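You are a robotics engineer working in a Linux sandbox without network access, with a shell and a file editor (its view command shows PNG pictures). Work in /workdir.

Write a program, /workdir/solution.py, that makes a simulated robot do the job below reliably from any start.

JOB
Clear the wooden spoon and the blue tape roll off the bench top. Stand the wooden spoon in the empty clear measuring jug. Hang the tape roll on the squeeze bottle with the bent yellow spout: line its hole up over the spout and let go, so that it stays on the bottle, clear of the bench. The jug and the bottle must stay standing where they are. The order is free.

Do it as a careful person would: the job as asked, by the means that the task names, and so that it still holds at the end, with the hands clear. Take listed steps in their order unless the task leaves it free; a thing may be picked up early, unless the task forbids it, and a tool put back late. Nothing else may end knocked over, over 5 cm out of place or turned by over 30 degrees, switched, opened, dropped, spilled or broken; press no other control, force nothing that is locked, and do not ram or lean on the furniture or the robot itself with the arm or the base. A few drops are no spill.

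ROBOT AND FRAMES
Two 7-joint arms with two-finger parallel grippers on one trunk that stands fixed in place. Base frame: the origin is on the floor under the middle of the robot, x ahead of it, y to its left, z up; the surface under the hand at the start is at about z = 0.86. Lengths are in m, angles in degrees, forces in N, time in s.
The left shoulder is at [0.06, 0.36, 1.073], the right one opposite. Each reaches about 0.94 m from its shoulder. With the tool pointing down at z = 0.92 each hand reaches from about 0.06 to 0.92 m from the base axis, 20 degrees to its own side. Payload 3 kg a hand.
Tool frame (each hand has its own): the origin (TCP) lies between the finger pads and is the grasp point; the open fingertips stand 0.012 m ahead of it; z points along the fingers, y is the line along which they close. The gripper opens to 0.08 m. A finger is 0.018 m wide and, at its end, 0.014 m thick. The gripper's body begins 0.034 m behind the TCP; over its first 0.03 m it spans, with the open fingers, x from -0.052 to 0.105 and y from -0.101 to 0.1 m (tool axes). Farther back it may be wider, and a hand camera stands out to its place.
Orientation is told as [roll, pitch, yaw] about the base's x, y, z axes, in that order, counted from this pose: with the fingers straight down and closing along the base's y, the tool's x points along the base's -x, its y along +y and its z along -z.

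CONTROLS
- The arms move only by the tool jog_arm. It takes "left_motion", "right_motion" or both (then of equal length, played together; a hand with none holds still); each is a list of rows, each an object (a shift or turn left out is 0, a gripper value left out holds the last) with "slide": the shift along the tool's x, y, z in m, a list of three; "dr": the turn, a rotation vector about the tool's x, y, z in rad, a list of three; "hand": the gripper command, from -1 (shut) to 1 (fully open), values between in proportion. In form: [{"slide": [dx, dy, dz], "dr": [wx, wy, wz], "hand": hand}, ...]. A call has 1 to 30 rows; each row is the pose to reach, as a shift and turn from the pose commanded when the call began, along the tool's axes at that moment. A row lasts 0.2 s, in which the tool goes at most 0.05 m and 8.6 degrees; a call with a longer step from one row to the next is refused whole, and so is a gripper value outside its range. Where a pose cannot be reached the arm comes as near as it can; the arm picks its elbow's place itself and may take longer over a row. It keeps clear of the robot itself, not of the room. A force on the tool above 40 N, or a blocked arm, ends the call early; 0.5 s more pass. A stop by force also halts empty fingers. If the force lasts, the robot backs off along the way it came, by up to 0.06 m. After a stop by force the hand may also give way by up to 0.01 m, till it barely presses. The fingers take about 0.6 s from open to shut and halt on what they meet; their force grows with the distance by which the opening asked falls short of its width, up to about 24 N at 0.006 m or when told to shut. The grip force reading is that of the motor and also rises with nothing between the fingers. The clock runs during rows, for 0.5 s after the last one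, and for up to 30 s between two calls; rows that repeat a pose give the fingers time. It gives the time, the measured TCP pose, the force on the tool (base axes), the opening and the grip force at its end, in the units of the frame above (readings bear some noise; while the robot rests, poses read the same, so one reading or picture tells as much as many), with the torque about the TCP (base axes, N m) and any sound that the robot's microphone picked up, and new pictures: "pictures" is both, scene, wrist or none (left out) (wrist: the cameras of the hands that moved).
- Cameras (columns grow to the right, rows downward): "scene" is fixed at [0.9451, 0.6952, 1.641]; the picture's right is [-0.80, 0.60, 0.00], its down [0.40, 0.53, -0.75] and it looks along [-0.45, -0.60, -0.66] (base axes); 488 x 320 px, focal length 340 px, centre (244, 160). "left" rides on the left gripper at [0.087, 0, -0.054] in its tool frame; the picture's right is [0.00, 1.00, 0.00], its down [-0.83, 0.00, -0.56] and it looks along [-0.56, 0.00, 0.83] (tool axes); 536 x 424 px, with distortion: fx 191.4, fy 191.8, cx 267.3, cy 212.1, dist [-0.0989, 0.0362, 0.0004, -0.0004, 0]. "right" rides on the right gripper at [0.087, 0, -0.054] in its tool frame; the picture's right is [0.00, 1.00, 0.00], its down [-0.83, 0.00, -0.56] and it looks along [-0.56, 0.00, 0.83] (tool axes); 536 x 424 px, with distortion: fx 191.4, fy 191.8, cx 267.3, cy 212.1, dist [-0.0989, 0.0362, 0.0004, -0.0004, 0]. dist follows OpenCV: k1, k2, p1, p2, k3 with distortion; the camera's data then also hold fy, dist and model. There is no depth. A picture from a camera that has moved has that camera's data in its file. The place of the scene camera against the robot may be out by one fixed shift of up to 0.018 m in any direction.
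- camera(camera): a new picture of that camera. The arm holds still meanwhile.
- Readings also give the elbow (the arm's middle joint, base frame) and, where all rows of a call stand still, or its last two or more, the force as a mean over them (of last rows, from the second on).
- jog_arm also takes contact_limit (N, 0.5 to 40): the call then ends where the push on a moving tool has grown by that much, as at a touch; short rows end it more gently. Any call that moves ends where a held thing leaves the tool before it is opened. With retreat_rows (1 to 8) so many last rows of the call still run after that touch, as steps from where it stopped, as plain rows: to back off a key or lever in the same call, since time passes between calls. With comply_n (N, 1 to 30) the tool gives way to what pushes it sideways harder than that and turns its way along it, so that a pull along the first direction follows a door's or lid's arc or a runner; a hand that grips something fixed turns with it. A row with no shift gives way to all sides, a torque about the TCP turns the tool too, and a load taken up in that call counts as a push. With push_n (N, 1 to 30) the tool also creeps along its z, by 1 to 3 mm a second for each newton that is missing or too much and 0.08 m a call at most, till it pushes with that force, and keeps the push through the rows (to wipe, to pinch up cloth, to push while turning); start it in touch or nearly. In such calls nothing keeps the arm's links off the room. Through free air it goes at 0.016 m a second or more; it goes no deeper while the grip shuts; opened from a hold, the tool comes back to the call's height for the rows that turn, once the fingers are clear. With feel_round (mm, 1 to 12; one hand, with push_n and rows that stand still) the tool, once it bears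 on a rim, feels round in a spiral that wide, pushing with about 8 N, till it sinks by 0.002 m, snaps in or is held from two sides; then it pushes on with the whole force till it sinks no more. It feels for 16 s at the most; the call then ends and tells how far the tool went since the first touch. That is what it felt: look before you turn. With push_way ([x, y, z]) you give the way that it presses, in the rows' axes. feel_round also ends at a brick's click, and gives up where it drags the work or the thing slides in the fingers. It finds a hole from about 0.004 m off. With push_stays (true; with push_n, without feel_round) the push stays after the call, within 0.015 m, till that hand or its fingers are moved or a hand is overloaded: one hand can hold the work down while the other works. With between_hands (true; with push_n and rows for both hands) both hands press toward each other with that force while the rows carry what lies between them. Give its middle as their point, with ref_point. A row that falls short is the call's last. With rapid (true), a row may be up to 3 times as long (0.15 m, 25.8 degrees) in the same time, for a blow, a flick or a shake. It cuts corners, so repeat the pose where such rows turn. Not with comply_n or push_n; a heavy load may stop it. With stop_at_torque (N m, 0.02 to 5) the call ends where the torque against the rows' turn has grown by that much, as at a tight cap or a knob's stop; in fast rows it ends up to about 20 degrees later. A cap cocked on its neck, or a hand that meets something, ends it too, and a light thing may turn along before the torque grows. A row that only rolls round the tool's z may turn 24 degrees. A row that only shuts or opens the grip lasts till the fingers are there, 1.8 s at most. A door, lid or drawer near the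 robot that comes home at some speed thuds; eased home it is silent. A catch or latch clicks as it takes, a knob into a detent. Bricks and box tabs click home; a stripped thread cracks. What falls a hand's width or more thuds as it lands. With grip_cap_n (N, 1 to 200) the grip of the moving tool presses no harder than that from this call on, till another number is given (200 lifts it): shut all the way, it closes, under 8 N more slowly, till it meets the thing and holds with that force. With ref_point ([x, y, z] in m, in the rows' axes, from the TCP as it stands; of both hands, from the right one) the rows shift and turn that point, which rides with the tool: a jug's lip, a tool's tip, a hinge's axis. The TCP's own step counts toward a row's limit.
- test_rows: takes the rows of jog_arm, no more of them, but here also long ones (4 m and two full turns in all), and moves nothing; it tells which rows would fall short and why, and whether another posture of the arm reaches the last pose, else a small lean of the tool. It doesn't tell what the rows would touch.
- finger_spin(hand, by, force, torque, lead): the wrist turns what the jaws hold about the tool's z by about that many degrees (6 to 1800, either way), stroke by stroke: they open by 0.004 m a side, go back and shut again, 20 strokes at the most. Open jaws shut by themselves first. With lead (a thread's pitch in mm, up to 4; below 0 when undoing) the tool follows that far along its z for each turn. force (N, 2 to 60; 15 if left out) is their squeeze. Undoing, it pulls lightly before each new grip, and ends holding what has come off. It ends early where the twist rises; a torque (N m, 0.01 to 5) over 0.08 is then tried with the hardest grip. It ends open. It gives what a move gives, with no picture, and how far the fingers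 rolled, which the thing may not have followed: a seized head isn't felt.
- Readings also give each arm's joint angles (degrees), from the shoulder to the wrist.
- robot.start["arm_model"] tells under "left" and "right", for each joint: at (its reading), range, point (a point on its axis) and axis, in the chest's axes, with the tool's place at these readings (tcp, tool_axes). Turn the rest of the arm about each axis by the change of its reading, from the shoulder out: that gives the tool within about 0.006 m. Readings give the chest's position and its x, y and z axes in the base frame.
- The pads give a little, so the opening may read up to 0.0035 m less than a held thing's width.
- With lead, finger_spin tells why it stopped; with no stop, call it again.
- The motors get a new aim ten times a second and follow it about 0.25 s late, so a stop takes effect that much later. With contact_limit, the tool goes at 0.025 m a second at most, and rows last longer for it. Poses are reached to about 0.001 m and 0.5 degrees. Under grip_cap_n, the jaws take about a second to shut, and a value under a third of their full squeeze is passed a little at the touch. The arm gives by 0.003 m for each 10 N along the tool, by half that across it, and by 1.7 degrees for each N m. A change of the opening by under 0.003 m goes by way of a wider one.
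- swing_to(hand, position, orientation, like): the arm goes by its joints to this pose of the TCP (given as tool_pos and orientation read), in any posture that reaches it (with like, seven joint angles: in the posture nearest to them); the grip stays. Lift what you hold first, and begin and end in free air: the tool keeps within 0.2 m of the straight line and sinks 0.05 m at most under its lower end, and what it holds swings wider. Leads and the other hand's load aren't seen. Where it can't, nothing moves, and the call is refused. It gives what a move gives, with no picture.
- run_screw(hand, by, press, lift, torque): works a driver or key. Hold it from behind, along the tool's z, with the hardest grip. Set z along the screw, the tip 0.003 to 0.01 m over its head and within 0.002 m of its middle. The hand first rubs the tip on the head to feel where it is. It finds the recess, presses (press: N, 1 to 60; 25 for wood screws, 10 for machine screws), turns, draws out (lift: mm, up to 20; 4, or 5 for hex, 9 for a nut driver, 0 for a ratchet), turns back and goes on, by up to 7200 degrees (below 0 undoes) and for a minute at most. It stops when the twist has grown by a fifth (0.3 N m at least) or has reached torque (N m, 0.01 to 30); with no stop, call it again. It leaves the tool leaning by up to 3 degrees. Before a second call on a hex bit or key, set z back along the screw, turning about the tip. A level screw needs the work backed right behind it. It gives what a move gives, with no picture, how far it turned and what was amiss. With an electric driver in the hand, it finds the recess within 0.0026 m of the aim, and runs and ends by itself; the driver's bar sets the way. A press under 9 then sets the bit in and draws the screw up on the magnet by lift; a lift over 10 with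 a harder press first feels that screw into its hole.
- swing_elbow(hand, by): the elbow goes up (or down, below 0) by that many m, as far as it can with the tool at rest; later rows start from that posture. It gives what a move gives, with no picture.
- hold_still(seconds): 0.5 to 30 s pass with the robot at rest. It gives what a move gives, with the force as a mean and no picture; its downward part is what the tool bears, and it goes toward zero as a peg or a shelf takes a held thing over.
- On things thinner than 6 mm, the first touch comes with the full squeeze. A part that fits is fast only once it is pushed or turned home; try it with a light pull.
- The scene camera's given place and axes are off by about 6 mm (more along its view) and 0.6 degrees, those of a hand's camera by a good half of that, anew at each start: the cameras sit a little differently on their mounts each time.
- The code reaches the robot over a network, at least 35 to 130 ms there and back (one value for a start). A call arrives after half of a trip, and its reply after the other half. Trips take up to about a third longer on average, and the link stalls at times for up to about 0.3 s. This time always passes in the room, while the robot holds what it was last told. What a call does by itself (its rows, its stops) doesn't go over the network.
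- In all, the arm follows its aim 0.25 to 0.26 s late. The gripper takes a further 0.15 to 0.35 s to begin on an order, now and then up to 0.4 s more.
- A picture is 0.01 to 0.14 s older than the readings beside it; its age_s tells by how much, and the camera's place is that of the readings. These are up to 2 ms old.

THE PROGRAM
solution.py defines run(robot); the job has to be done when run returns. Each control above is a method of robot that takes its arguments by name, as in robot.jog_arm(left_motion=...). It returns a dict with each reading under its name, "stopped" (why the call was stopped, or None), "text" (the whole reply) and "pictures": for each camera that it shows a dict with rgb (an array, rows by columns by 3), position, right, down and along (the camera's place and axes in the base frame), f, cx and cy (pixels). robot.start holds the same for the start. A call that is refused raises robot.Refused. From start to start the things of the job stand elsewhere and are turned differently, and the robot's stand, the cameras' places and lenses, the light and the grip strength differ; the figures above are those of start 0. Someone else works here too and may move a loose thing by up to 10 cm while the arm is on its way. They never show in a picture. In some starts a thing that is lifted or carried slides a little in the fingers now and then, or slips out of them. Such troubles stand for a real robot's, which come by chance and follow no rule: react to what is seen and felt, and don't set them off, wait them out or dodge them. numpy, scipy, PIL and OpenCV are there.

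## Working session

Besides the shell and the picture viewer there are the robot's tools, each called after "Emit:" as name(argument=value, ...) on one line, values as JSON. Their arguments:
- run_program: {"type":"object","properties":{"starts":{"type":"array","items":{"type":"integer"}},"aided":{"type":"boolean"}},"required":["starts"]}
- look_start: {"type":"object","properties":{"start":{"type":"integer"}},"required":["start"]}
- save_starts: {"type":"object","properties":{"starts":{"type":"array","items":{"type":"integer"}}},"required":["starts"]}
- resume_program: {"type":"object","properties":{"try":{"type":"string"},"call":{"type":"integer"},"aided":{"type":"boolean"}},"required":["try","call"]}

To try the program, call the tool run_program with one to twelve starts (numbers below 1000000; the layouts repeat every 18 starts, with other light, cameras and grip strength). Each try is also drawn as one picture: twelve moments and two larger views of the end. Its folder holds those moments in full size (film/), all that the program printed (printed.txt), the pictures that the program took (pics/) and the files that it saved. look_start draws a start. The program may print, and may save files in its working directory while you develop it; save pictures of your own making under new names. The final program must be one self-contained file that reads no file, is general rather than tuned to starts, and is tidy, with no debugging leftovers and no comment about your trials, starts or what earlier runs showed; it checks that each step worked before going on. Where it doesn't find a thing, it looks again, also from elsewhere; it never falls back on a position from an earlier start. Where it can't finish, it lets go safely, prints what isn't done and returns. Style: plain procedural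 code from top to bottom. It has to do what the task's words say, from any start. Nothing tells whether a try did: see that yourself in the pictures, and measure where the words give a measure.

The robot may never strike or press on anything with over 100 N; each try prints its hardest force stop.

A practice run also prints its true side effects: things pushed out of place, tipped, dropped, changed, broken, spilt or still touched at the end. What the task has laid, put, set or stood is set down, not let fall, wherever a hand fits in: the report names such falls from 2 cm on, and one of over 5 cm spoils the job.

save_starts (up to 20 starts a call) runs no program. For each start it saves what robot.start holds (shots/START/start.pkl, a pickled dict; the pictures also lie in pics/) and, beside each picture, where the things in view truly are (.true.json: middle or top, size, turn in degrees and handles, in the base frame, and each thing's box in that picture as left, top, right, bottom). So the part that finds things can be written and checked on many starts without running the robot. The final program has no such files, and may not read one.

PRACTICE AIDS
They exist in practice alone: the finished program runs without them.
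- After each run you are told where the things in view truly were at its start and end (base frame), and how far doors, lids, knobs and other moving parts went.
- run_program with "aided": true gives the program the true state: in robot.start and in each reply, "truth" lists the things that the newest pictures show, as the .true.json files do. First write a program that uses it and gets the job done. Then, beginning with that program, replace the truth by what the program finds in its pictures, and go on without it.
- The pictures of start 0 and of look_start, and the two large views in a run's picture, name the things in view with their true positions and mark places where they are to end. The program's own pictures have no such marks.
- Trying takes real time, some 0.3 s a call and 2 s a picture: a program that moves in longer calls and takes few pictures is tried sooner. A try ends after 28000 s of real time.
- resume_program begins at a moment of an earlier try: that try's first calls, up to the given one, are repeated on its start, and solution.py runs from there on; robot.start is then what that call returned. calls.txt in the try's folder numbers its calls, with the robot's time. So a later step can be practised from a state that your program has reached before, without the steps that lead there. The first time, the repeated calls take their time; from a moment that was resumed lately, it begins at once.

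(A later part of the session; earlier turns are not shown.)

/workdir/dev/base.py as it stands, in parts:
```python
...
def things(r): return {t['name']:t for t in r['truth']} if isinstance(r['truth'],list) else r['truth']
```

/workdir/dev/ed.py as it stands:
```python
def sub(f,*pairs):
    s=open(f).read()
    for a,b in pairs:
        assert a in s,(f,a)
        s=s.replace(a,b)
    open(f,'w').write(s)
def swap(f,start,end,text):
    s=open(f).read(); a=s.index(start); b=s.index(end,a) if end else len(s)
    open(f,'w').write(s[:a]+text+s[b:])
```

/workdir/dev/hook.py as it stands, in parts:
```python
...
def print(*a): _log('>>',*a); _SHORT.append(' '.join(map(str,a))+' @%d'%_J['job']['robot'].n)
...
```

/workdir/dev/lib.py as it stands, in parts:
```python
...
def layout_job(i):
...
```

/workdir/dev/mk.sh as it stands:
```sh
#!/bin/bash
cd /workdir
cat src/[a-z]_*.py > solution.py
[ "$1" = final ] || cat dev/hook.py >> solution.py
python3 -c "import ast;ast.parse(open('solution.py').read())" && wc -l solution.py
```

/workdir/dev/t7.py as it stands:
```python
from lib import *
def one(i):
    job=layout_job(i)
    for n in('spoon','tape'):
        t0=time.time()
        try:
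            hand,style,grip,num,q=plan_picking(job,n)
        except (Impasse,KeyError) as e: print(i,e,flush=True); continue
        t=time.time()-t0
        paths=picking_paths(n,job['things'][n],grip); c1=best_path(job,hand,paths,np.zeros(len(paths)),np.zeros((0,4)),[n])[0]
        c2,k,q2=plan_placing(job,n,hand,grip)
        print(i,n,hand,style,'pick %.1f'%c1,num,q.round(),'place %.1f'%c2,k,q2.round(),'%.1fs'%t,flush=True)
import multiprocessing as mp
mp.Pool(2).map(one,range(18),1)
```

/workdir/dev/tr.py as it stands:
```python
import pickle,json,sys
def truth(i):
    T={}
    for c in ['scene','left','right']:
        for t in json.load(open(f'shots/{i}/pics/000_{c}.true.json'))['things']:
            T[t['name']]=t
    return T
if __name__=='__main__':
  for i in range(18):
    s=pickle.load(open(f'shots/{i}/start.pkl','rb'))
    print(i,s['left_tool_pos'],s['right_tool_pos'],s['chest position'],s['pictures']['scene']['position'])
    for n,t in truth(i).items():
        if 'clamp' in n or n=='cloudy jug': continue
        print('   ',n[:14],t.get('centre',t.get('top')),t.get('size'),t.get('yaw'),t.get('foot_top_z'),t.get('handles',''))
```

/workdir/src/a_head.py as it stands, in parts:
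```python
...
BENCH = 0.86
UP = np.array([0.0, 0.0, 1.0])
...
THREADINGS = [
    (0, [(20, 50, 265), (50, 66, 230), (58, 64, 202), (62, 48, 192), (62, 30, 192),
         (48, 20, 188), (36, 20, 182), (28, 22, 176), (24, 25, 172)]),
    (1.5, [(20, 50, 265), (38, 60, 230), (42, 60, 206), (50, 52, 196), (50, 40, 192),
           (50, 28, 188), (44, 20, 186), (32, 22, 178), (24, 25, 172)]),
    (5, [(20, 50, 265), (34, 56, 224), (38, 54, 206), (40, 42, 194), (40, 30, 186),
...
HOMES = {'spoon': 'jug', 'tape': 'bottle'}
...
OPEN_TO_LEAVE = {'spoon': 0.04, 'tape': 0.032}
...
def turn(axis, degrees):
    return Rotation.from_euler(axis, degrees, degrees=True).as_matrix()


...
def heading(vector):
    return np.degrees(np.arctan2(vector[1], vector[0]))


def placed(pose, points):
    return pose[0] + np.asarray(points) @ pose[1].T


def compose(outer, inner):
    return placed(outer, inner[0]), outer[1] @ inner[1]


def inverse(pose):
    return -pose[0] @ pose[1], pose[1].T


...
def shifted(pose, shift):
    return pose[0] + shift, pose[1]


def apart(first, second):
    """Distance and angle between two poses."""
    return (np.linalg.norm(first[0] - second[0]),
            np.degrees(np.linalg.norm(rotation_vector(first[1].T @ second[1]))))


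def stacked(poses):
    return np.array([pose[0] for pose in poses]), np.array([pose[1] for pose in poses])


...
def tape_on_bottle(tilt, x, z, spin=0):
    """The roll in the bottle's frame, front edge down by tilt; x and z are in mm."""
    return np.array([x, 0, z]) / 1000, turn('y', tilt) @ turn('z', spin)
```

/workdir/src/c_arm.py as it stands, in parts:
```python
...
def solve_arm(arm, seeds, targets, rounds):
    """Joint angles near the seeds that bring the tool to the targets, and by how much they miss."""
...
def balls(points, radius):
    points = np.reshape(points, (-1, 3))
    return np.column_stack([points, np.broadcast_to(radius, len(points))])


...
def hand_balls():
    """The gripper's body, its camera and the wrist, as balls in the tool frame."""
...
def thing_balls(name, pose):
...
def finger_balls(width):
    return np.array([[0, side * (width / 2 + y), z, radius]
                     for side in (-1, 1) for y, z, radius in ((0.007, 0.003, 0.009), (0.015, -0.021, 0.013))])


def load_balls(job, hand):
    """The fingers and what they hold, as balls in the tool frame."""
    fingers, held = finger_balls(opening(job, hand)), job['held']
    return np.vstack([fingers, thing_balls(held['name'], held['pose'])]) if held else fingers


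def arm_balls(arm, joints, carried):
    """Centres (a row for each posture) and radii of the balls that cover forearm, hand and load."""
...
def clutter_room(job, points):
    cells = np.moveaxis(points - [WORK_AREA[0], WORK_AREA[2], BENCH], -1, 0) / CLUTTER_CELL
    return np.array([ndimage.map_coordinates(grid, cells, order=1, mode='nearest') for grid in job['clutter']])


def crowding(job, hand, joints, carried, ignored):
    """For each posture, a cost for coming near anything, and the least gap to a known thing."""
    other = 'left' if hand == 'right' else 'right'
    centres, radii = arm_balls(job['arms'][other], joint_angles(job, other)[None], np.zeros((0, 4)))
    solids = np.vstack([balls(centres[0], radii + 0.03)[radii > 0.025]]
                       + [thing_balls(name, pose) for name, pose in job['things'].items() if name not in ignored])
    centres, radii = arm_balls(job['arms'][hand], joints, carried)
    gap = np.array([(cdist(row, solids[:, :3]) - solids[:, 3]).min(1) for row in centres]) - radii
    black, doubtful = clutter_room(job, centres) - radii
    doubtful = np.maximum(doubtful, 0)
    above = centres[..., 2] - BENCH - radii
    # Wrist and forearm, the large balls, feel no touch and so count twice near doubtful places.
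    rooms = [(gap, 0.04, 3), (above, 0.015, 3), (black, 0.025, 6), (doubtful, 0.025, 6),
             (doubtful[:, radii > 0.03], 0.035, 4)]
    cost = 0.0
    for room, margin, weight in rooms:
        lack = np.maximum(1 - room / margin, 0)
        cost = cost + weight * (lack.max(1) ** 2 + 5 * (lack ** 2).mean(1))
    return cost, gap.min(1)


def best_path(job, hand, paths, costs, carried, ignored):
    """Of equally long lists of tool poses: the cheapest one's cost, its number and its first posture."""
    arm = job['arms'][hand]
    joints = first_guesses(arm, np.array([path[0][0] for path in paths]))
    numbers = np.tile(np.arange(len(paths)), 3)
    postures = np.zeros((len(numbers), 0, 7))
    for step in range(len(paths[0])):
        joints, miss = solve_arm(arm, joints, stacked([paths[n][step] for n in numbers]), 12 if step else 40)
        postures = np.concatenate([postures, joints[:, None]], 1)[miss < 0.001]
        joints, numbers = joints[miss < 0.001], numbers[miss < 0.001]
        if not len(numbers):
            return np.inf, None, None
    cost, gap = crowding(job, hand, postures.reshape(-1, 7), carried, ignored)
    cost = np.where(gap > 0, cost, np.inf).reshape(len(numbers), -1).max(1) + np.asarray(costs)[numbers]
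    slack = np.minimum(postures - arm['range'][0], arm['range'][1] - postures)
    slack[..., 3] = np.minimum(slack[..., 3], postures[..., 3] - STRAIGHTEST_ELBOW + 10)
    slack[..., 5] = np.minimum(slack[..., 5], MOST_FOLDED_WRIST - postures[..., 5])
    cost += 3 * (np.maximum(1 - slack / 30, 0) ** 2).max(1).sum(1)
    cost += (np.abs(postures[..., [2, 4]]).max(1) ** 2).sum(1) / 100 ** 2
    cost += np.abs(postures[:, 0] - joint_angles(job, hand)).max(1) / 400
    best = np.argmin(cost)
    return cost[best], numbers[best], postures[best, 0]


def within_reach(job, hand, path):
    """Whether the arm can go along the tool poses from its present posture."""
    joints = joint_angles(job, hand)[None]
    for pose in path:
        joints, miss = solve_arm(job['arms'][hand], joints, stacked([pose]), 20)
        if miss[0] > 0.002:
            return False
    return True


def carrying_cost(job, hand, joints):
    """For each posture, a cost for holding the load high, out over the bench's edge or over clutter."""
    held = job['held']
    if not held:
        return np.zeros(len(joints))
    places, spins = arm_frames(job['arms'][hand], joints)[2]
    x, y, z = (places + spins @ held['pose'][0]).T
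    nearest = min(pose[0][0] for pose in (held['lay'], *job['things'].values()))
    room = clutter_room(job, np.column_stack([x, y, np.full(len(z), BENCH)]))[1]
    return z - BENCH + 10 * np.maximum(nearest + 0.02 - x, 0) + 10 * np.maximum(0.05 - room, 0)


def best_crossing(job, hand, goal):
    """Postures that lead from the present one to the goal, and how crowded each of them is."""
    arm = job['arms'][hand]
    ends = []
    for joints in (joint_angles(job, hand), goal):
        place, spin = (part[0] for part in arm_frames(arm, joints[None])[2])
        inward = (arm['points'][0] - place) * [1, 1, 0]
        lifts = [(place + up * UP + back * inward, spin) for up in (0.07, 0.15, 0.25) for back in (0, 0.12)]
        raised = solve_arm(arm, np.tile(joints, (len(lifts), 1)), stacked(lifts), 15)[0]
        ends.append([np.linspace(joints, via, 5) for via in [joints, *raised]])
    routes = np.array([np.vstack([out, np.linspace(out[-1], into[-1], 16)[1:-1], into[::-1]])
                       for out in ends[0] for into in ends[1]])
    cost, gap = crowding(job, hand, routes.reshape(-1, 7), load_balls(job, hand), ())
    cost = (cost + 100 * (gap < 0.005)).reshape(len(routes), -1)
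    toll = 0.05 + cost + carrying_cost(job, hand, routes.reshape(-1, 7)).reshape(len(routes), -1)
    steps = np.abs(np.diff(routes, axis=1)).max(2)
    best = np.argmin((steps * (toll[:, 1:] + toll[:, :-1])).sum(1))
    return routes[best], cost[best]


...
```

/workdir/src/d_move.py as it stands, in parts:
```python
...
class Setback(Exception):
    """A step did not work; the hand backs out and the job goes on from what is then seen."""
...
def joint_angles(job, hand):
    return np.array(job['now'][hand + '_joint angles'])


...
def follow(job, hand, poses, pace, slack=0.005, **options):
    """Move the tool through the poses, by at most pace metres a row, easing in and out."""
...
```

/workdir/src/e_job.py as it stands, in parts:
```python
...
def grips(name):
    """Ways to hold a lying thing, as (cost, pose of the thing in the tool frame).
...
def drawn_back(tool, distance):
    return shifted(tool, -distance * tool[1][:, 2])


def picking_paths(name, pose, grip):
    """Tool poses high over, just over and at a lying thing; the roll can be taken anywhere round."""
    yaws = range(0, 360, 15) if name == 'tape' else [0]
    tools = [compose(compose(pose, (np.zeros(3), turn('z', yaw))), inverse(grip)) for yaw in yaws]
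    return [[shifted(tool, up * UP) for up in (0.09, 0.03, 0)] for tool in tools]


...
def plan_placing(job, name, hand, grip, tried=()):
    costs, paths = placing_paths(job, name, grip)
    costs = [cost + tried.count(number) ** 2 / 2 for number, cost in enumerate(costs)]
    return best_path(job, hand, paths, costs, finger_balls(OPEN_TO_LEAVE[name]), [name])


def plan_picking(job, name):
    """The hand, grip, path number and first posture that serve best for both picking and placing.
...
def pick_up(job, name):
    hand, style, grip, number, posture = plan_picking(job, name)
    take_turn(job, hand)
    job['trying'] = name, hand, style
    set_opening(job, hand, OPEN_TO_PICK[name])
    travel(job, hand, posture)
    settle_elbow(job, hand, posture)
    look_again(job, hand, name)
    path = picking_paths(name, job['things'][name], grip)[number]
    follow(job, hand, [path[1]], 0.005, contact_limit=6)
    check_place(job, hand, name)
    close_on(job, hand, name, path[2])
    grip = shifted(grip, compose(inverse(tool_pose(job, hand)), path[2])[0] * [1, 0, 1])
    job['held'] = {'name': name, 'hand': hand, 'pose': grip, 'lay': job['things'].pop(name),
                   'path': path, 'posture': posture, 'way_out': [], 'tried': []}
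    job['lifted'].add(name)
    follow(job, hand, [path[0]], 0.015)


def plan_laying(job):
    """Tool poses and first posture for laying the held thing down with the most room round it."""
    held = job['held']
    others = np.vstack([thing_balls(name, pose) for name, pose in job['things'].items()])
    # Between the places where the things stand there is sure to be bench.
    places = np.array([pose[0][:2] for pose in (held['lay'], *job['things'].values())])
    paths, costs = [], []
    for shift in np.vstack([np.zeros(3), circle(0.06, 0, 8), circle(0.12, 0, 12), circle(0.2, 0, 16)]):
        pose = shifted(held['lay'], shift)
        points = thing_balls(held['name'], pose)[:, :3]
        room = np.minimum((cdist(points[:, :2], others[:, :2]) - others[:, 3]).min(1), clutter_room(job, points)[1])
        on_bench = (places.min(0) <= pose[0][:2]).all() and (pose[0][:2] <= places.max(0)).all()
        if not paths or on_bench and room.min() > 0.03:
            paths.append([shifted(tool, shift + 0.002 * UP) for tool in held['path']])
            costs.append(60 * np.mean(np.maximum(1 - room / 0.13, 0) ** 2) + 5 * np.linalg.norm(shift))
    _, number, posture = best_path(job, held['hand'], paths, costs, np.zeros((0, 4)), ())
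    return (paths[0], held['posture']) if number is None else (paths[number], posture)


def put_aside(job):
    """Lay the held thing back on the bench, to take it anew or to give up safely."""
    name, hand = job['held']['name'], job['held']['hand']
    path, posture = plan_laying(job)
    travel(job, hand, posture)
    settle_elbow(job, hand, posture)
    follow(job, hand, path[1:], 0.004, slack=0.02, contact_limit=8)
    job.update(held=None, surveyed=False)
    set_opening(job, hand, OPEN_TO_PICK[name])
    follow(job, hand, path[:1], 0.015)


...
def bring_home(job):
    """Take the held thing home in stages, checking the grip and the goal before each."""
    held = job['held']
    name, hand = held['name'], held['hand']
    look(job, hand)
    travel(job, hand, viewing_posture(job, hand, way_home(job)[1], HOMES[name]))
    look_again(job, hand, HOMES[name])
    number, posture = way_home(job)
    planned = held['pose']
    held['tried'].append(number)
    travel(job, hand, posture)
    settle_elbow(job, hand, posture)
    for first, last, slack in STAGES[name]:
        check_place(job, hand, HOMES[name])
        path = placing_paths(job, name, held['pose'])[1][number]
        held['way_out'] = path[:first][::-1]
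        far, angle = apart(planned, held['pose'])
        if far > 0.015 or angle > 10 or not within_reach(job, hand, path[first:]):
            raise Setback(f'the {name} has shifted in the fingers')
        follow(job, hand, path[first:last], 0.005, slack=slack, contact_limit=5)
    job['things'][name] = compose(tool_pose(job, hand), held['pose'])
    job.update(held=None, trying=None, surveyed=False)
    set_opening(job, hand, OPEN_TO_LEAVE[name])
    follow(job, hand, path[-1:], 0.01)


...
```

View /workdir/runs/035_start1013/film.png

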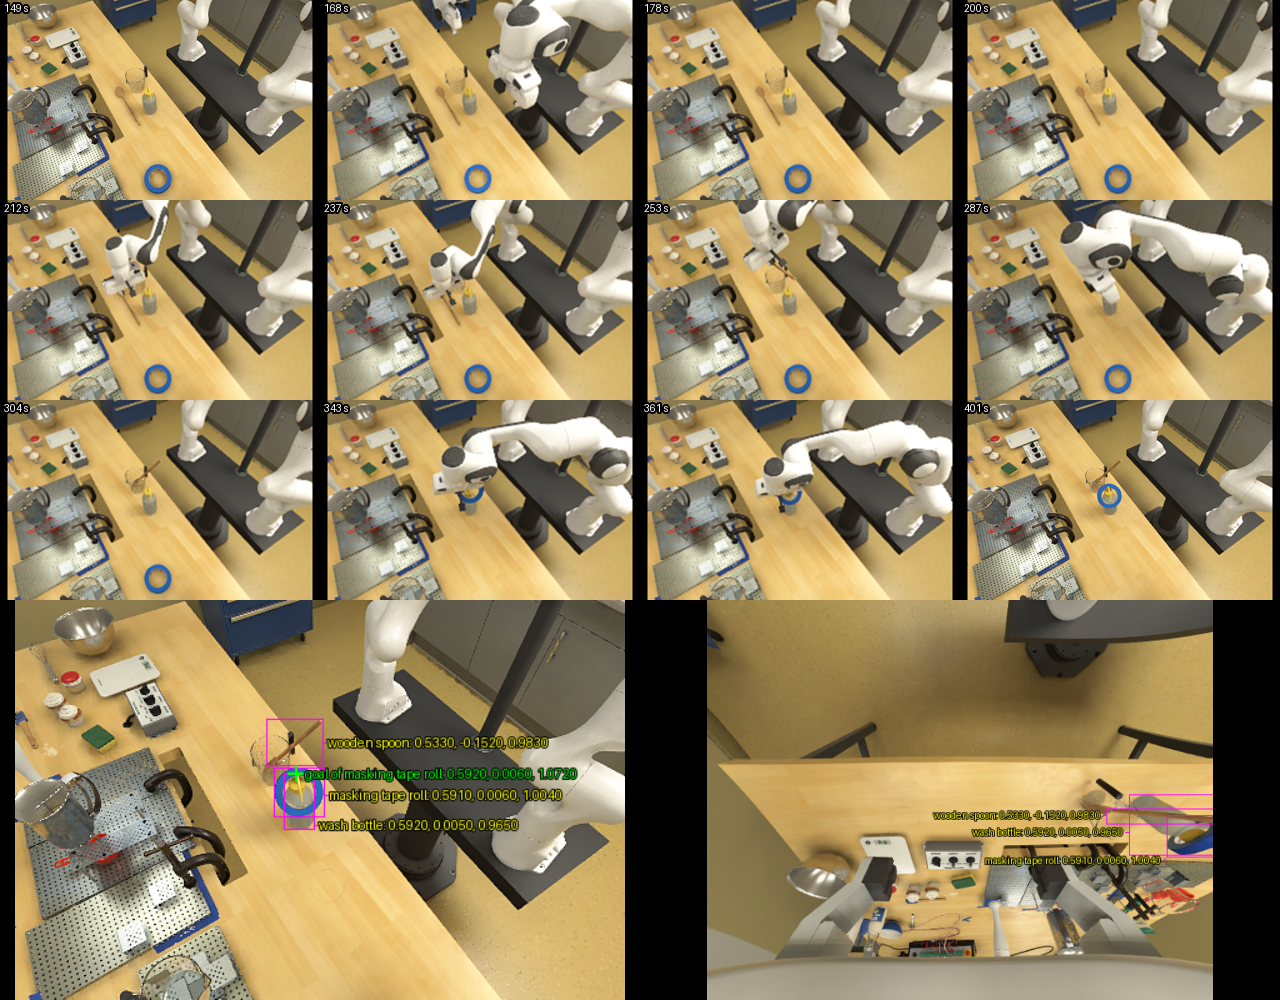

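```bash
cd /workdir && OMP_NUM_THREADS=1 python3 dev/t7.py | sort -n > /tmp/t7_old.txt; cat > /tmp/e1.py <<'E'
exec(open('dev/ed.py').read())
f='src/c_arm.py'
sub(f,("""    black, doubtful = clutter_room(job, centres) - radii
""","""    # The balls leave out the corners of the hand's body and of the wrist.
    body_gap = gap[:, :len(radii) - len(carried)] - 0.005
    black, doubtful = clutter_room(job, centres) - radii
"""),
("rooms = [(gap, 0.04, 3), (above","rooms = [(gap, 0.04, 3), (body_gap, 0.017, 15), (above"),
("    return cost, gap.min(1)\n","    return cost, np.minimum(gap.min(1), body_gap.min(1))\n"),
("cost + 100 * (gap < 0.005)","cost + 100 * (gap < 0.002)"))
swap(f,"def within_reach","def carrying_cost",'''def is_passable(job, hand, path, name):
    """Whether the arm can go along the tool poses from its present posture and meet no other thing."""
    joints = joint_angles(job, hand)[None]
    for pose in path:
        joints, miss = solve_arm(job['arms'][hand], joints, stacked([pose]), 20)
        if miss[0] > 0.002 or crowding(job, hand, joints, np.zeros((0, 4)), [name])[1][0] < -0.001:
            return False
    return True


''')
f='src/e_job.py'
sub(f,("not within_reach(job, hand, path[first:])","not is_passable(job, hand, path[first:], name)"),
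("""    follow(job, hand, [path[1]], 0.005, contact_limit=6)
""","""    if not is_passable(job, hand, path, name):
        raise Setback(f'there is no room to take the {name} in this way')
    follow(job, hand, [path[1]], 0.005, contact_limit=6)
"""))
swap(f,"def plan_laying","def put_aside",'''def laying_places(job):
    """Costs and poses of the places on the bench that have most room for the held thing."""
    name, lay = job['held']['name'], job['held']['lay']
    others = np.vstack([thing_balls(other, pose) for other, pose in job['things'].items()])
    # Between the places where the things stand there is sure to be bench.
    corners = np.array([pose[0][:2] for pose in (lay, *job['things'].values())])
    xs, ys = (np.arange(low, high + 0.001, 0.03) for low, high in zip(corners.min(0), corners.max(0)))
    poses = [(np.array([x, y, lay[0][2]]), turn('z', yaw) @ lay[1]) for x in xs for y in ys for yaw in (0, -40, 40)]
    places = []
    for pose in [lay, *poses]:
        points = thing_balls(name, pose)[:, :3]
        room = np.minimum((cdist(points[:, :2], others[:, :2]) - others[:, 3]).min(1), clutter_room(job, points)[1])
        far, angle = apart(lay, pose)
        if pose is lay or room.min() > 0.03:
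            places.append((60 * np.mean(np.maximum(1 - room / 0.13, 0) ** 2) + 5 * far + angle / 100, pose))
    return places[:1] + sorted(places[1:], key=lambda place: place[0])[:50]


def plan_laying(job):
    """Tool poses and first posture for laying the held thing down, begun higher if it hangs lower."""
    held = job['held']
    lowest = thing_balls(held['name'], compose(held['path'][-1], held['pose']))[:, 2].min()
    rises = np.outer([max(BENCH - lowest, 0), 0, 0.002], UP)
    way = [compose(inverse(held['lay']), shifted(tool, rise)) for tool, rise in zip(held['path'], rises)]
    costs, poses = zip(*laying_places(job))
    paths = [[compose(pose, tool) for tool in way] for pose in poses]
    _, number, posture = best_path(job, held['hand'], paths, costs, np.zeros((0, 4)), ())
    return (paths[0], held['posture']) if number is None else (paths[number], posture)


''')
E
python3 /tmp/e1.py; OMP_NUM_THREADS=1 python3 dev/t7.py | sort -n > /tmp/t7_new.txt; paste <(sed 's/\[[^]]*\]//g' /tmp/t7_old.txt) <(sed 's/\[[^]]*\]//g' /tmp/t7_new.txt)
```

```text
0 spoon right 0 pick 0.1 0  place 0.4 15  0.9s	0 spoon right 0 pick 0.1 0  place 0.4 15  0.8s
0 tape left 6 pick 0.2 1  place 4.2 0  1.6s	0 tape left 8 pick 0.1 11  place 20.8 3  1.6s
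1 spoon right 8 pick 18.5 0  place 0.9 17  1.7s	1 spoon right 8 pick 18.5 0  place 0.9 17  1.2s
1 tape left 8 pick 0.1 11  place 4.5 1  2.6s	1 tape left 2 pick 0.1 12  place inf 13  2.1s
2 spoon right 2 pick 1.8 0  place 0.4 17  0.8s	2 spoon right 2 pick 1.8 0  place 0.4 17  0.5s
2 tape left 8 pick 0.1 9  place 4.2 0  1.9s	2 tape left 2 pick 0.1 12  place 21.1 4  1.6s
3 spoon right 0 pick 1.1 0  place 0.3 13  1.8s	3 spoon right 0 pick 1.1 0  place 0.3 13  1.3s
3 tape left 8 pick 0.2 7  place 4.3 0  2.2s	3 tape left 8 pick 0.2 7  place 20.5 1  1.8s
4 spoon right 0 pick 0.3 0  place 0.3 18  1.3s	4 spoon right 0 pick 0.3 0  place 0.3 18  0.8s
4 tape left 6 pick 0.2 1  place 4.3 0  1.8s	4 tape left 2 pick 0.1 13  place 22.7 2  1.3s
5 spoon left 22 pick 6.2 0  place 0.7 20  1.4s	5 spoon left 22 pick 9.1 0  place 0.7 20  1.0s
5 tape left 2 pick 0.2 4  place 4.2 0  2.2s	5 tape left 8 pick 0.2 9  place 20.3 1  1.8s
6 spoon right 0 pick 0.2 0  place 0.4 18  0.8s	6 spoon right 0 pick 0.2 0  place 0.4 18  0.6s
6 tape left 8 pick 0.2 5  place 4.2 0  2.0s	6 tape left 0 pick 0.2 0  place inf 0  1.2s
7 spoon right 0 pick 0.2 0  place 0.3 9  0.6s	7 spoon right 0 pick 0.2 0  place 0.3 9  0.6s
7 tape left 10 pick 0.3 4  place 10.7 10  0.8s	8 spoon left 6 pick 0.2 0  place 0.3 21  0.8s
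8 spoon left 6 pick 0.2 0  place 0.3 21  0.7s	8 tape left 8 pick 0.2 10  place 20.4 1  2.2s
8 tape left 0 pick 0.2 22  place 4.1 0  1.9s	9 spoon right 0 pick 1.9 0  place 0.3 21  0.8s
9 spoon right 0 pick 1.9 0  place 0.3 21  0.8s	9 tape left 2 pick 0.1 12  place 26.2 12  1.2s
9 tape left 10 pick 0.3 14  place 4.8 0  1.1s	10 spoon right 0 pick 0.3 0  place 0.4 12  1.3s
10 spoon right 0 pick 0.3 0  place 0.4 12  0.8s	10 tape left 6 pick 0.2 0  place 20.4 1  2.0s
10 tape left 8 pick 0.2 5  place 4.2 0  1.1s	11 spoon right 6 pick 0.7 0  place 0.3 18  0.7s
11 spoon right 6 pick 0.7 0  place 0.3 18  1.6s	11 tape left 2 pick 0.1 12  place 20.6 2  1.3s
11 tape left 2 pick 0.1 12  place 4.2 0  2.1s	12 spoon right 4 pick 2.4 0  place 0.2 5  1.0s
12 spoon right 4 pick 2.4 0  place 0.2 5  1.1s	12 tape left 8 pick 0.2 11  place 20.5 1  1.2s
12 tape left 6 pick 0.2 1  place 4.3 0  1.3s	13 spoon right 8 pick 1.3 0  place 0.9 12  2.0s
13 spoon right 8 pick 1.1 0  place 0.9 12  1.1s	13 tape left 0 pick 0.3 22  place 20.6 2  1.8s
13 tape left 0 pick 0.3 22  place 4.5 0  1.1s	14 spoon right 0 pick 0.2 0  place 0.3 18  1.5s
14 spoon right 0 pick 0.2 0  place 0.3 18  0.8s	14 tape left 2 pick 0.2 12  place 20.3 2  2.4s
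14 tape left 2 pick 0.2 12  place 4.3 0  1.7s	15 spoon left 0 pick 0.2 0  place 0.4 3  0.7s
15 spoon left 0 pick 0.2 0  place 0.4 3  0.9s	15 tape left 8 pick 0.3 9  place 20.3 1  1.2s
15 tape left 8 pick 0.3 9  place 4.2 0  1.2s	16 spoon right 0 pick 0.2 0  place 0.3 13  1.5s
16 spoon right 0 pick 0.2 0  place 0.3 13  1.0s	16 tape left 3 pick 1.5 16  place 25.5 12  1.3s
16 tape left 10 pick 2.4 7  place 6.4 0  0.9s	17 spoon right 0 pick 0.6 0  place 0.3 17  0.9s
17 spoon right 0 pick 0.6 0  place 0.3 17  1.2s	17 tape left 8 pick 0.2 12  place 20.5 1  1.7s
17 tape left 6 pick 0.2 0  place 4.3 0  1.9s	multiprocessing.pool.RemoteTraceback: 
"""
Traceback (most recent call last):
  File "/workdir/dev/t7.py", line 12, in one
    print(i,n,hand,style,'pick %.1f'%c1,num,q.round(),'place %.1f'%c2,k,q2.round(),'%.1fs'%t,flush=True)
                                                                        ^^^^^^^^
AttributeError: 'NoneType' object has no attribute 'round'
"""

The above exception was the direct cause of the following exception:

Traceback (most recent call last):
  File "/workdir/dev/t7.py", line 14, in <module>
    mp.Pool(2).map(one,range(18),1)
    ~~~~~~~~~~~~~~^^^^^^^^^^^^^^^^^
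AttributeError: 'NoneType' object has no attribute 'round'
```

```bash
cd /workdir && cat > dev/t40.py <<'E'
from lib import *
B=thing_balls('bottle',(np.zeros(3),np.eye(3))); H=hand_balls()
for style in (0,1,2,3,4,5):
    g=grips('tape')[style][1]
    for c,rows in THREADINGS:
        o=[]
        for spin in (0,20,-20):
            G=[]
            path=[compose(tape_on_bottle(*r,spin),inverse(g)) for r in rows]; path.append(drawn_back(path[-1],.06))
            for T in path:
                D=cdist(placed(T,H[:,:3]),B[:,:3])-B[:,3]-H[:,3:]; i,j=np.unravel_index(D.argmin(),D.shape); G.append((D.min(),i,j))
            k=np.argmin([x[0] for x in G]); o.append('%5.1f@%d hand%s bottle%s'%(1000*G[k][0],k,np.round(1000*H[G[k][1]]).astype(int),np.round(1000*B[G[k][2],[0,2]]).astype(int)))
        print(style,c,' | '.join(o))
E
OMP_NUM_THREADS=1 python3 dev/t40.py
```

```text
0 0   4.3@8 hand[  9  45 -46  12] bottle[ 22 207] |   6.3@8 hand[  9  45 -46  12] bottle[ 22 207] |   4.8@8 hand[  9  45 -46  12] bottle[ 22 207]
0 1.5   4.3@8 hand[  9  45 -46  12] bottle[ 22 207] |   6.3@8 hand[  9  45 -46  12] bottle[ 22 207] |   4.8@8 hand[  9  45 -46  12] bottle[ 22 207]
0 5   4.3@8 hand[  9  45 -46  12] bottle[ 22 207] |   6.3@8 hand[  9  45 -46  12] bottle[ 22 207] |   4.8@8 hand[  9  45 -46  12] bottle[ 22 207]
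1 0   5.5@8 hand[  9  45 -46  12] bottle[ 29 206] |   6.4@8 hand[  9  45 -46  12] bottle[ 29 206] |   5.5@8 hand[  9  45 -46  12] bottle[ 29 206]
1 1.5   5.5@8 hand[  9  45 -46  12] bottle[ 29 206] |   6.4@8 hand[  9  45 -46  12] bottle[ 29 206] |   5.5@8 hand[  9  45 -46  12] bottle[ 29 206]
1 5   5.5@8 hand[  9  45 -46  12] bottle[ 29 206] |   6.4@8 hand[  9  45 -46  12] bottle[ 29 206] |   5.5@8 hand[  9  45 -46  12] bottle[ 29 206]
2 0   4.3@8 hand[ -9 -45 -46  12] bottle[ 22 207] |   6.3@8 hand[ -9 -45 -46  12] bottle[ 22 207] |   4.8@8 hand[ -9 -45 -46  12] bottle[ 22 207]
2 1.5   4.3@8 hand[ -9 -45 -46  12] bottle[ 22 207] |   6.3@8 hand[ -9 -45 -46  12] bottle[ 22 207] |   4.8@8 hand[ -9 -45 -46  12] bottle[ 22 207]
2 5   4.3@8 hand[ -9 -45 -46  12] bottle[ 22 207] |   6.3@8 hand[ -9 -45 -46  12] bottle[ 22 207] |   4.8@8 hand[ -9 -45 -46  12] bottle[ 22 207]
3 0   5.5@8 hand[ -9 -45 -46  12] bottle[ 29 206] |   6.4@8 hand[ -9 -45 -46  12] bottle[ 29 206] |   5.5@8 hand[ -9 -45 -46  12] bottle[ 29 206]
3 1.5   5.5@8 hand[ -9 -45 -46  12] bottle[ 29 206] |   6.4@8 hand[ -9 -45 -46  12] bottle[ 29 206] |   5.5@8 hand[ -9 -45 -46  12] bottle[ 29 206]
3 5   5.5@8 hand[ -9 -45 -46  12] bottle[ 29 206] |   6.4@8 hand[ -9 -45 -46  12] bottle[ 29 206] |   5.5@8 hand[ -9 -45 -46  12] bottle[ 29 206]
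4 0   1.3@8 hand[ -9 -45 -46  12] bottle[ 14 208] |   5.0@8 hand[ -9 -45 -46  12] bottle[ 14 208] |   2.8@8 hand[ -9 -45 -46  12] bottle[ 14 208]
4 1.5   1.3@8 hand[ -9 -45 -46  12] bottle[ 14 208] |   5.0@8 hand[ -9 -45 -46  12] bottle[ 14 208] |   2.8@8 hand[ -9 -45 -46  12] bottle[ 14 208]
4 5   1.3@8 hand[ -9 -45 -46  12] bottle[ 14 208] |   5.0@8 hand[ -9 -45 -46  12] bottle[ 14 208] |   2.8@8 hand[ -9 -45 -46  12] bottle[ 14 208]
5 0   0.6@8 hand[ -9 -45 -46  12] bottle[ 14 208] |   4.6@8 hand[ -9 -68 -46  12] bottle[  9 205] |   2.6@8 hand[ -9 -45 -46  12] bottle[ 14 208]
5 1.5   0.6@8 hand[ -9 -45 -46  12] bottle[ 14 208] |   4.6@8 hand[ -9 -68 -46  12] bottle[  9 205] |   2.6@8 hand[ -9 -45 -46  12] bottle[ 14 208]
5 5   0.6@8 hand[ -9 -45 -46  12] bottle[ 14 208] |   4.6@8 hand[ -9 -68 -46  12] bottle[  9 205] |   2.6@8 hand[ -9 -45 -46  12] bottle[ 14 208]
```

```bash
cd /workdir && cat > /tmp/e1.py <<'E'
exec(open('dev/ed.py').read())
f='src/c_arm.py'
swap(f,"def crowding","    black, doubtful = clutter",'''def gaps(centres, radii, solids):
    """For rows of balls, how far each ball is from the nearest of some others."""
    return np.array([(cdist(row, solids[:, :3]) - solids[:, 3]).min(1) for row in centres]) - radii


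def crowding(job, hand, joints, carried, taken=None, goal=None):
    """For each posture, a cost for coming near anything but the thing taken, and the least gap."""
    other = 'left' if hand == 'right' else 'right'
    centres, radii = arm_balls(job['arms'][other], joint_angles(job, other)[None], np.zeros((0, 4)))
    solids = [balls(centres[0], radii + 0.03)[radii > 0.025]]
    solids += [thing_balls(name, pose) for name, pose in job['things'].items() if name not in (taken, goal)]
    centres, radii = arm_balls(job['arms'][hand], joints, carried)
    gap = gaps(centres, radii, np.vstack(solids))
    # Hand and wrist keep a wider berth, except from the goal, which is watched from close by.
    body_gap = gap[:, :len(radii) - len(carried)] - 0.005
    if goal:
        gap = np.minimum(gap, gaps(centres, radii, thing_balls(goal, job['things'][goal])))
''')
sub(f,("def best_path(job, hand, paths, costs, carried, ignored):","def best_path(job, hand, paths, costs, carried, taken=None, goal=None):"),
("postures.reshape(-1, 7), carried, ignored)","postures.reshape(-1, 7), carried, taken, goal)"),
("load_balls(job, hand), ())","load_balls(job, hand))"),
("def is_passable(job, hand, path, name):","def is_passable(job, hand, path, taken, goal=None):"),
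("np.zeros((0, 4)), [name])[1][0] < -0.001","np.zeros((0, 4)), taken, goal)[1][0] < -0.003"))
f='src/e_job.py'
sub(f,("finger_balls(OPEN_TO_LEAVE[name]), [name])","finger_balls(OPEN_TO_LEAVE[name]), name, HOMES[name])"),
("np.zeros((0, 4)), [name])","np.zeros((0, 4)), name)"),("np.zeros((0, 4)), ())","np.zeros((0, 4)))"),
("path[first:], name)","path[first:], name, HOMES[name])"))
for t in ('t7','t21'): sub(f'dev/{t}.py',("[n])[0]","n)[0]"))
E
python3 /tmp/e1.py; OMP_NUM_THREADS=1 python3 dev/t7.py | sort -n > /tmp/t7_new.txt; diff <(sed 's/\[[^]]*\]//g; s/ [0-9.]*s$//' /tmp/t7_old.txt) <(sed 's/\[[^]]*\]//g; s/ [0-9.]*s$//' /tmp/t7_new.txt); OMP_NUM_THREADS=1 timeout 550 python3 dev/t21.py
```

```text
11c11
< 5 spoon left 22 pick 6.2 0  place 0.7 20 
---
> 5 spoon left 22 pick 9.1 0  place 0.7 20 
27c27
< 13 spoon right 8 pick 1.1 0  place 0.9 12 
---
> 13 spoon right 8 pick 1.3 0  place 0.9 12 
34c34
< 16 tape left 10 pick 2.4 7  place 6.4 0 
---
> 16 tape left 3 pick 1.5 16  place 9.5 10 
spoon 252 ok 227
tape 144 ok 136
bottle 108 ok 104
jug 72 ok 64
1 spoon pick 31.8 place 4.3 style 26 right [ 0.813 -0.1  ] -96
1 spoon pick 25.0 place 0.5 style 14 right [ 0.796 -0.119] -89
1 spoon pick 25.4 place 0.5 style 2 right [ 0.795 -0.093] -91
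1 spoon pick 14.7 place 0.9 style 8 right [ 0.766 -0.132] -101
1 spoon pick 32.7 place 0.9 style 8 right [ 0.804 -0.081] -90
1 spoon NOPICK [0.815 0.011] -101
1 spoon pick 15.8 place 0.3 style 6 right [ 0.765 -0.09 ] -99
1 spoon pick 16.4 place 0.9 style 8 right [ 0.771 -0.121] -98
1 spoon pick 16.2 place 0.5 style 2 right [ 0.768 -0.088] -99
1 jug pick 18.5 place 0.9 style 8 right [ 0.555 -0.164] 5
1 jug pick 18.5 place 0.8 style 8 right [ 0.509 -0.208] 11
1 jug pick 18.5 place 0.9 style 8 right [ 0.606 -0.278] 9
1 jug pick 18.5 place 0.9 style 8 right [ 0.641 -0.235] 11
5 spoon pick 30.4 place 0.3 style 6 right [ 0.762 -0.13 ] -91
5 spoon pick 33.6 place 0.3 style 4 left [ 0.767 -0.1  ] -91
5 spoon pick 13.5 place 2.4 style 24 right [ 0.713 -0.086] -90
5 spoon pick 16.9 place 0.3 style 6 right [ 0.692 -0.13 ] -96
5 spoon pick 15.4 place 2.4 style 24 right [ 0.721 -0.086] -91
5 spoon pick 29.2 place 0.9 style 8 right [ 0.752 -0.102] -98
5 spoon pick 12.6 place 0.3 style 6 right [ 0.711 -0.11 ] -85
5 jug pick 9.1 place 0.5 style 22 left [ 0.621 -0.13 ] 16
5 jug pick 9.1 place 0.3 style 22 left [ 0.503 -0.181] 13
5 jug pick 9.1 place inf style 22 left [ 0.613 -0.228] 20
5 jug pick 9.1 place inf style 22 left [ 0.613 -0.171] 15
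7 tape pick 0.3 place 10.7 style 10 left [0.77  0.372] -3
7 tape pick 0.3 place 10.7 style 10 left [0.826 0.352] -2
7 tape pick 0.6 place 10.7 style 10 left [0.84  0.421] 6
7 tape pick 0.3 place 10.7 style 10 left [0.8   0.329] 4
7 tape pick 0.3 place 10.7 style 10 left [0.825 0.403] 9
7 tape pick 0.3 place 10.7 style 10 left [0.818 0.356] -6
7 tape pick 0.3 place 10.7 style 10 left [0.816 0.422] -5
7 tape pick 0.3 place 10.7 style 10 left [0.805 0.36 ] 5
7 bottle pick 0.2 place inf style 0 left [0.8   0.173] -8
7 bottle pick 0.2 place inf style 8 left [0.808 0.231] 4
7 bottle pick 0.4 place 10.5 style 11 left [0.779 0.136] 10
9 spoon pick 12.5 place 0.4 style 18 right [ 0.743 -0.138] -77
9 spoon pick 20.6 place 0.2 style 6 right [ 0.721 -0.071] -94
11 spoon pick 0.8 place inf style 30 left [0.611 0.175] -129
12 spoon pick 0.2 place inf style 0 left [ 0.669 -0.09 ] -45
12 spoon pick 0.2 place inf style 0 left [ 0.638 -0.088] -47
12 spoon pick 0.2 place inf style 0 left [ 0.644 -0.11 ] -59
13 spoon pick 8.6 place inf style 32 right [ 0.677 -0.032] 6
13 spoon pick 5.9 place inf style 33 right [ 0.674 -0.041] 7
13 spoon pick 0.3 place inf style 32 right [ 0.64  -0.003] 21
13 bottle pick 16.0 place 4.3 style 8 left [0.757 0.301] -144
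```

```bash
cd /workdir && cat runs/01[5-9]*/printed.txt runs/02*/printed.txt 2>/dev/null | grep -i setback | sed 's/ @.*//; s/[0-9.]* m and [0-9]* /X /' | sort | uniq -c | sort -rn; grep -l "jug has been\|bottle has been" runs/*/printed.txt; cat > dev/t41.py <<'E'
from lib import *
# lay-down places for each layout
def one(i):
    job=layout_job(i); out=[]
    for n in ('spoon','tape'):
        hand,style,grip,num,q=plan_picking(job,n); things=dict(job['things'])
        path=picking_paths(n,things[n],grip)[num]
        job['held']={'name':n,'hand':hand,'pose':grip,'lay':job['things'].pop(n),'path':path,'posture':q}
        t0=time.time(); p,post=plan_laying(job); t=time.time()-t0; pose=compose(p[2],grip); pose[0][2]=things[n][0][2]
        job['held']=None; job['things'][n]=pose
        h2,s2,g2,n2,q2=plan_picking(job,n); paths=picking_paths(n,pose,g2)
        out.append('%d %s %s %d -> %s %d (%.1fs) pick %.1f place %.1f'%(i,n,things[n][0][:2],heading(things[n][1][:,0]),pose[0][:2],heading(pose[1][:,0]),t,best_path(job,h2,paths,np.zeros(len(paths)),np.zeros((0,4)),n)[0],plan_placing(job,n,h2,g2)[0]))
        job['things']=things
    return ' | '.join(out)
import multiprocessing as mp
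print(*mp.Pool(2).map(one,range(18),1),sep='\n')
E
OMP_NUM_THREADS=1 python3 dev/t41.py
```

```text
     37 Setback: the spoon has been moved
     35 Setback: the spoon has left its place
     28 Setback: the tape is not in the fingers
     22 Setback: the spoon is not where it was
     21 Setback: the spoon is not in the fingers
     18 Setback: no arm can both reach the spoon and bring it home
     17 Setback: the tape has shifted in the fingers
     15 Setback: the right hand ended X degrees short of its aim
     10 Setback: the spoon cannot be brought home in this grip
      6 Setback: the tape has been moved
      6 Setback: the tape cannot be brought home in this grip
      6 Setback: the left hand ended X degrees short of its aim
      5 Setback: the left hand ended 0.007 m short (out of reach)
      4 Setback: the left hand ended 0.008 m short (out of reach)
      2 Setback: the spoon has shifted in the fingers
      2 Setback: the left hand ended 0.026 m short (stopped in row 2 (left hand): the force on the tool changed by as much as was asked; the commanded pose now lies on the row's line, as far along as the tool got)
      2 Setback: the left hand ended 0.025 m short (stopped in row 2 (left hand): the force on the tool changed by as much as was asked; the commanded pose now lies on the row's line, as far along as the tool got)
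      2 Setback: forced
      1 Setback: the tape has left its place
      1 Setback: the spoon does not show in the fingers
      1 Setback: the left hand ended 0.025 m short (stopped in row 2 (left hand): the force on the tool passed its limit at 40 N (the readings are from after the stop); the commanded pose is now the measured one)
      1 Setback: the left hand ended 0.021 m short (stopped in row 3 (left hand): the force on the tool changed by as much as was asked; the commanded pose now lies on the row's line, as far along as the tool got)
      1 Setback: the left hand ended 0.006 m short (stopped in row 5 (left hand): the force on the tool changed by as much as was asked; the commanded pose now lies on the row's line, as far along as the tool got)
      1 Setback: the fingers did not close on the spoon
runs/013_start3/printed.txt
runs/014_start4/printed.txt
0 spoon [ 0.586 -0.191] 10 -> [ 0.578 -0.179] 50 (0.1s) pick 0.2 place 0.4 | 0 tape [0.638 0.416] 0 -> [0.638 0.391] 15 (0.1s) pick 0.2 place 4.2
1 spoon [ 0.783 -0.043] -97 -> [ 0.607 -0.002] -136 (0.1s) pick 0.4 place 0.3 | 1 tape [0.611 0.215] 0 -> [0.607 0.058] 165 (0.1s) pick 0.2 place 4.5
2 spoon [ 0.49  -0.005] -75 -> [ 0.52  -0.087] -75 (0.3s) pick 1.0 place 0.4 | 2 tape [0.534 0.344] 0 -> [0.534 0.344] 135 (0.2s) pick 0.1 place 4.2
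3 spoon [ 0.636 -0.007] -17 -> [ 0.617 -0.09 ] -57 (0.1s) pick 0.4 place 0.3 | 3 tape [0.693 0.394] 0 -> [0.617 0.39 ] 145 (0.2s) pick 0.2 place 4.3
4 spoon [ 0.717 -0.019] -48 -> [ 0.637 -0.011] -48 (0.2s) pick 0.3 place 0.3 | 4 tape [0.621 0.449] 0 -> [0.667 0.439] 15 (0.2s) pick 0.2 place 4.3
5 spoon [ 0.732 -0.047] -91 -> [0.576 0.325] -91 (0.1s) pick 0.2 place 0.4 | 5 tape [0.743 0.331] 0 -> [0.743 0.331] 59 (0.1s) pick 0.2 place 4.2
6 spoon [ 0.628 -0.003] 83 -> [ 0.55  -0.037] 83 (0.1s) pick 0.2 place 0.4 | 6 tape [0.787 0.382] 0 -> [0.67  0.353] 75 (0.3s) pick 0.2 place 4.2
7 spoon [0.589 0.099] 113 -> [0.589 0.099] 113 (0.3s) pick 0.2 place 0.3 | 7 tape [0.862 0.377] 0 -> [0.679 0.359] 59 (0.3s) pick 0.2 place 10.7
8 spoon [0.558 0.012] -89 -> [0.547 0.023] -129 (0.3s) pick 0.2 place 0.3 | 8 tape [0.72  0.443] 0 -> [0.667 0.383] -70 (0.1s) pick 0.2 place 4.0
9 spoon [ 0.653 -0.141] -87 -> [ 0.627 -0.133] -47 (0.2s) pick 0.3 place 0.3 | 9 tape [0.654 0.317] 0 -> [0.537 0.317] -110 (0.2s) pick 0.3 place 4.8
10 spoon [0.601 0.088] -40 -> [0.601 0.088] -41 (0.1s) pick 0.3 place 0.4 | 10 tape [0.755 0.367] 0 -> [0.631 0.347] 75 (0.2s) pick 0.1 place 4.2
11 spoon [0.563 0.124] -131 -> [0.557 0.067] -171 (0.2s) pick 0.3 place 0.3 | 11 tape [0.557 0.434] 0 -> [0.557 0.434] 180 (0.1s) pick 0.1 place 4.2
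12 spoon [ 0.648 -0.013] -51 -> [ 0.638 -0.056] -91 (0.2s) pick 4.2 place 0.3 | 12 tape [0.697 0.393] 0 -> [0.608 0.394] 15 (0.2s) pick 0.2 place 4.3
13 spoon [0.681 0.027] 15 -> [0.628 0.126] 15 (0.2s) pick 0.2 place 0.4 | 13 tape [0.883 0.249] 0 -> [0.628 0.156] -30 (0.1s) pick 0.2 place 4.4
14 spoon [ 0.536 -0.118] 136 -> [ 0.562 -0.076] 96 (0.2s) pick 0.2 place 0.3 | 14 tape [0.673 0.208] 0 -> [0.592 0.134] 180 (0.2s) pick 0.1 place 4.3
15 spoon [0.61  0.002] -33 -> [0.574 0.006] -33 (0.2s) pick 0.2 place 0.4 | 15 tape [0.808 0.465] 0 -> [0.574 0.456] 135 (0.2s) pick 0.2 place 4.1
16 spoon [0.619 0.064] -4 -> [0.619 0.073] 36 (0.2s) pick 0.2 place 0.3 | 16 tape [0.865 0.418] 0 -> [ 0.619 -0.107] -120 (0.2s) pick 0.3 place 4.4
17 spoon [ 0.6   -0.018] 153 -> [0.536 0.049] 153 (0.2s) pick 0.2 place 0.3 | 17 tape [0.684 0.416] 0 -> [0.684 0.416] 0 (0.2s) pick 0.2 place 4.3
```

```bash
cd /workdir && bash dev/mk.sh && awk 'length>120' src/*.py
```

```text
1335 solution.py
```

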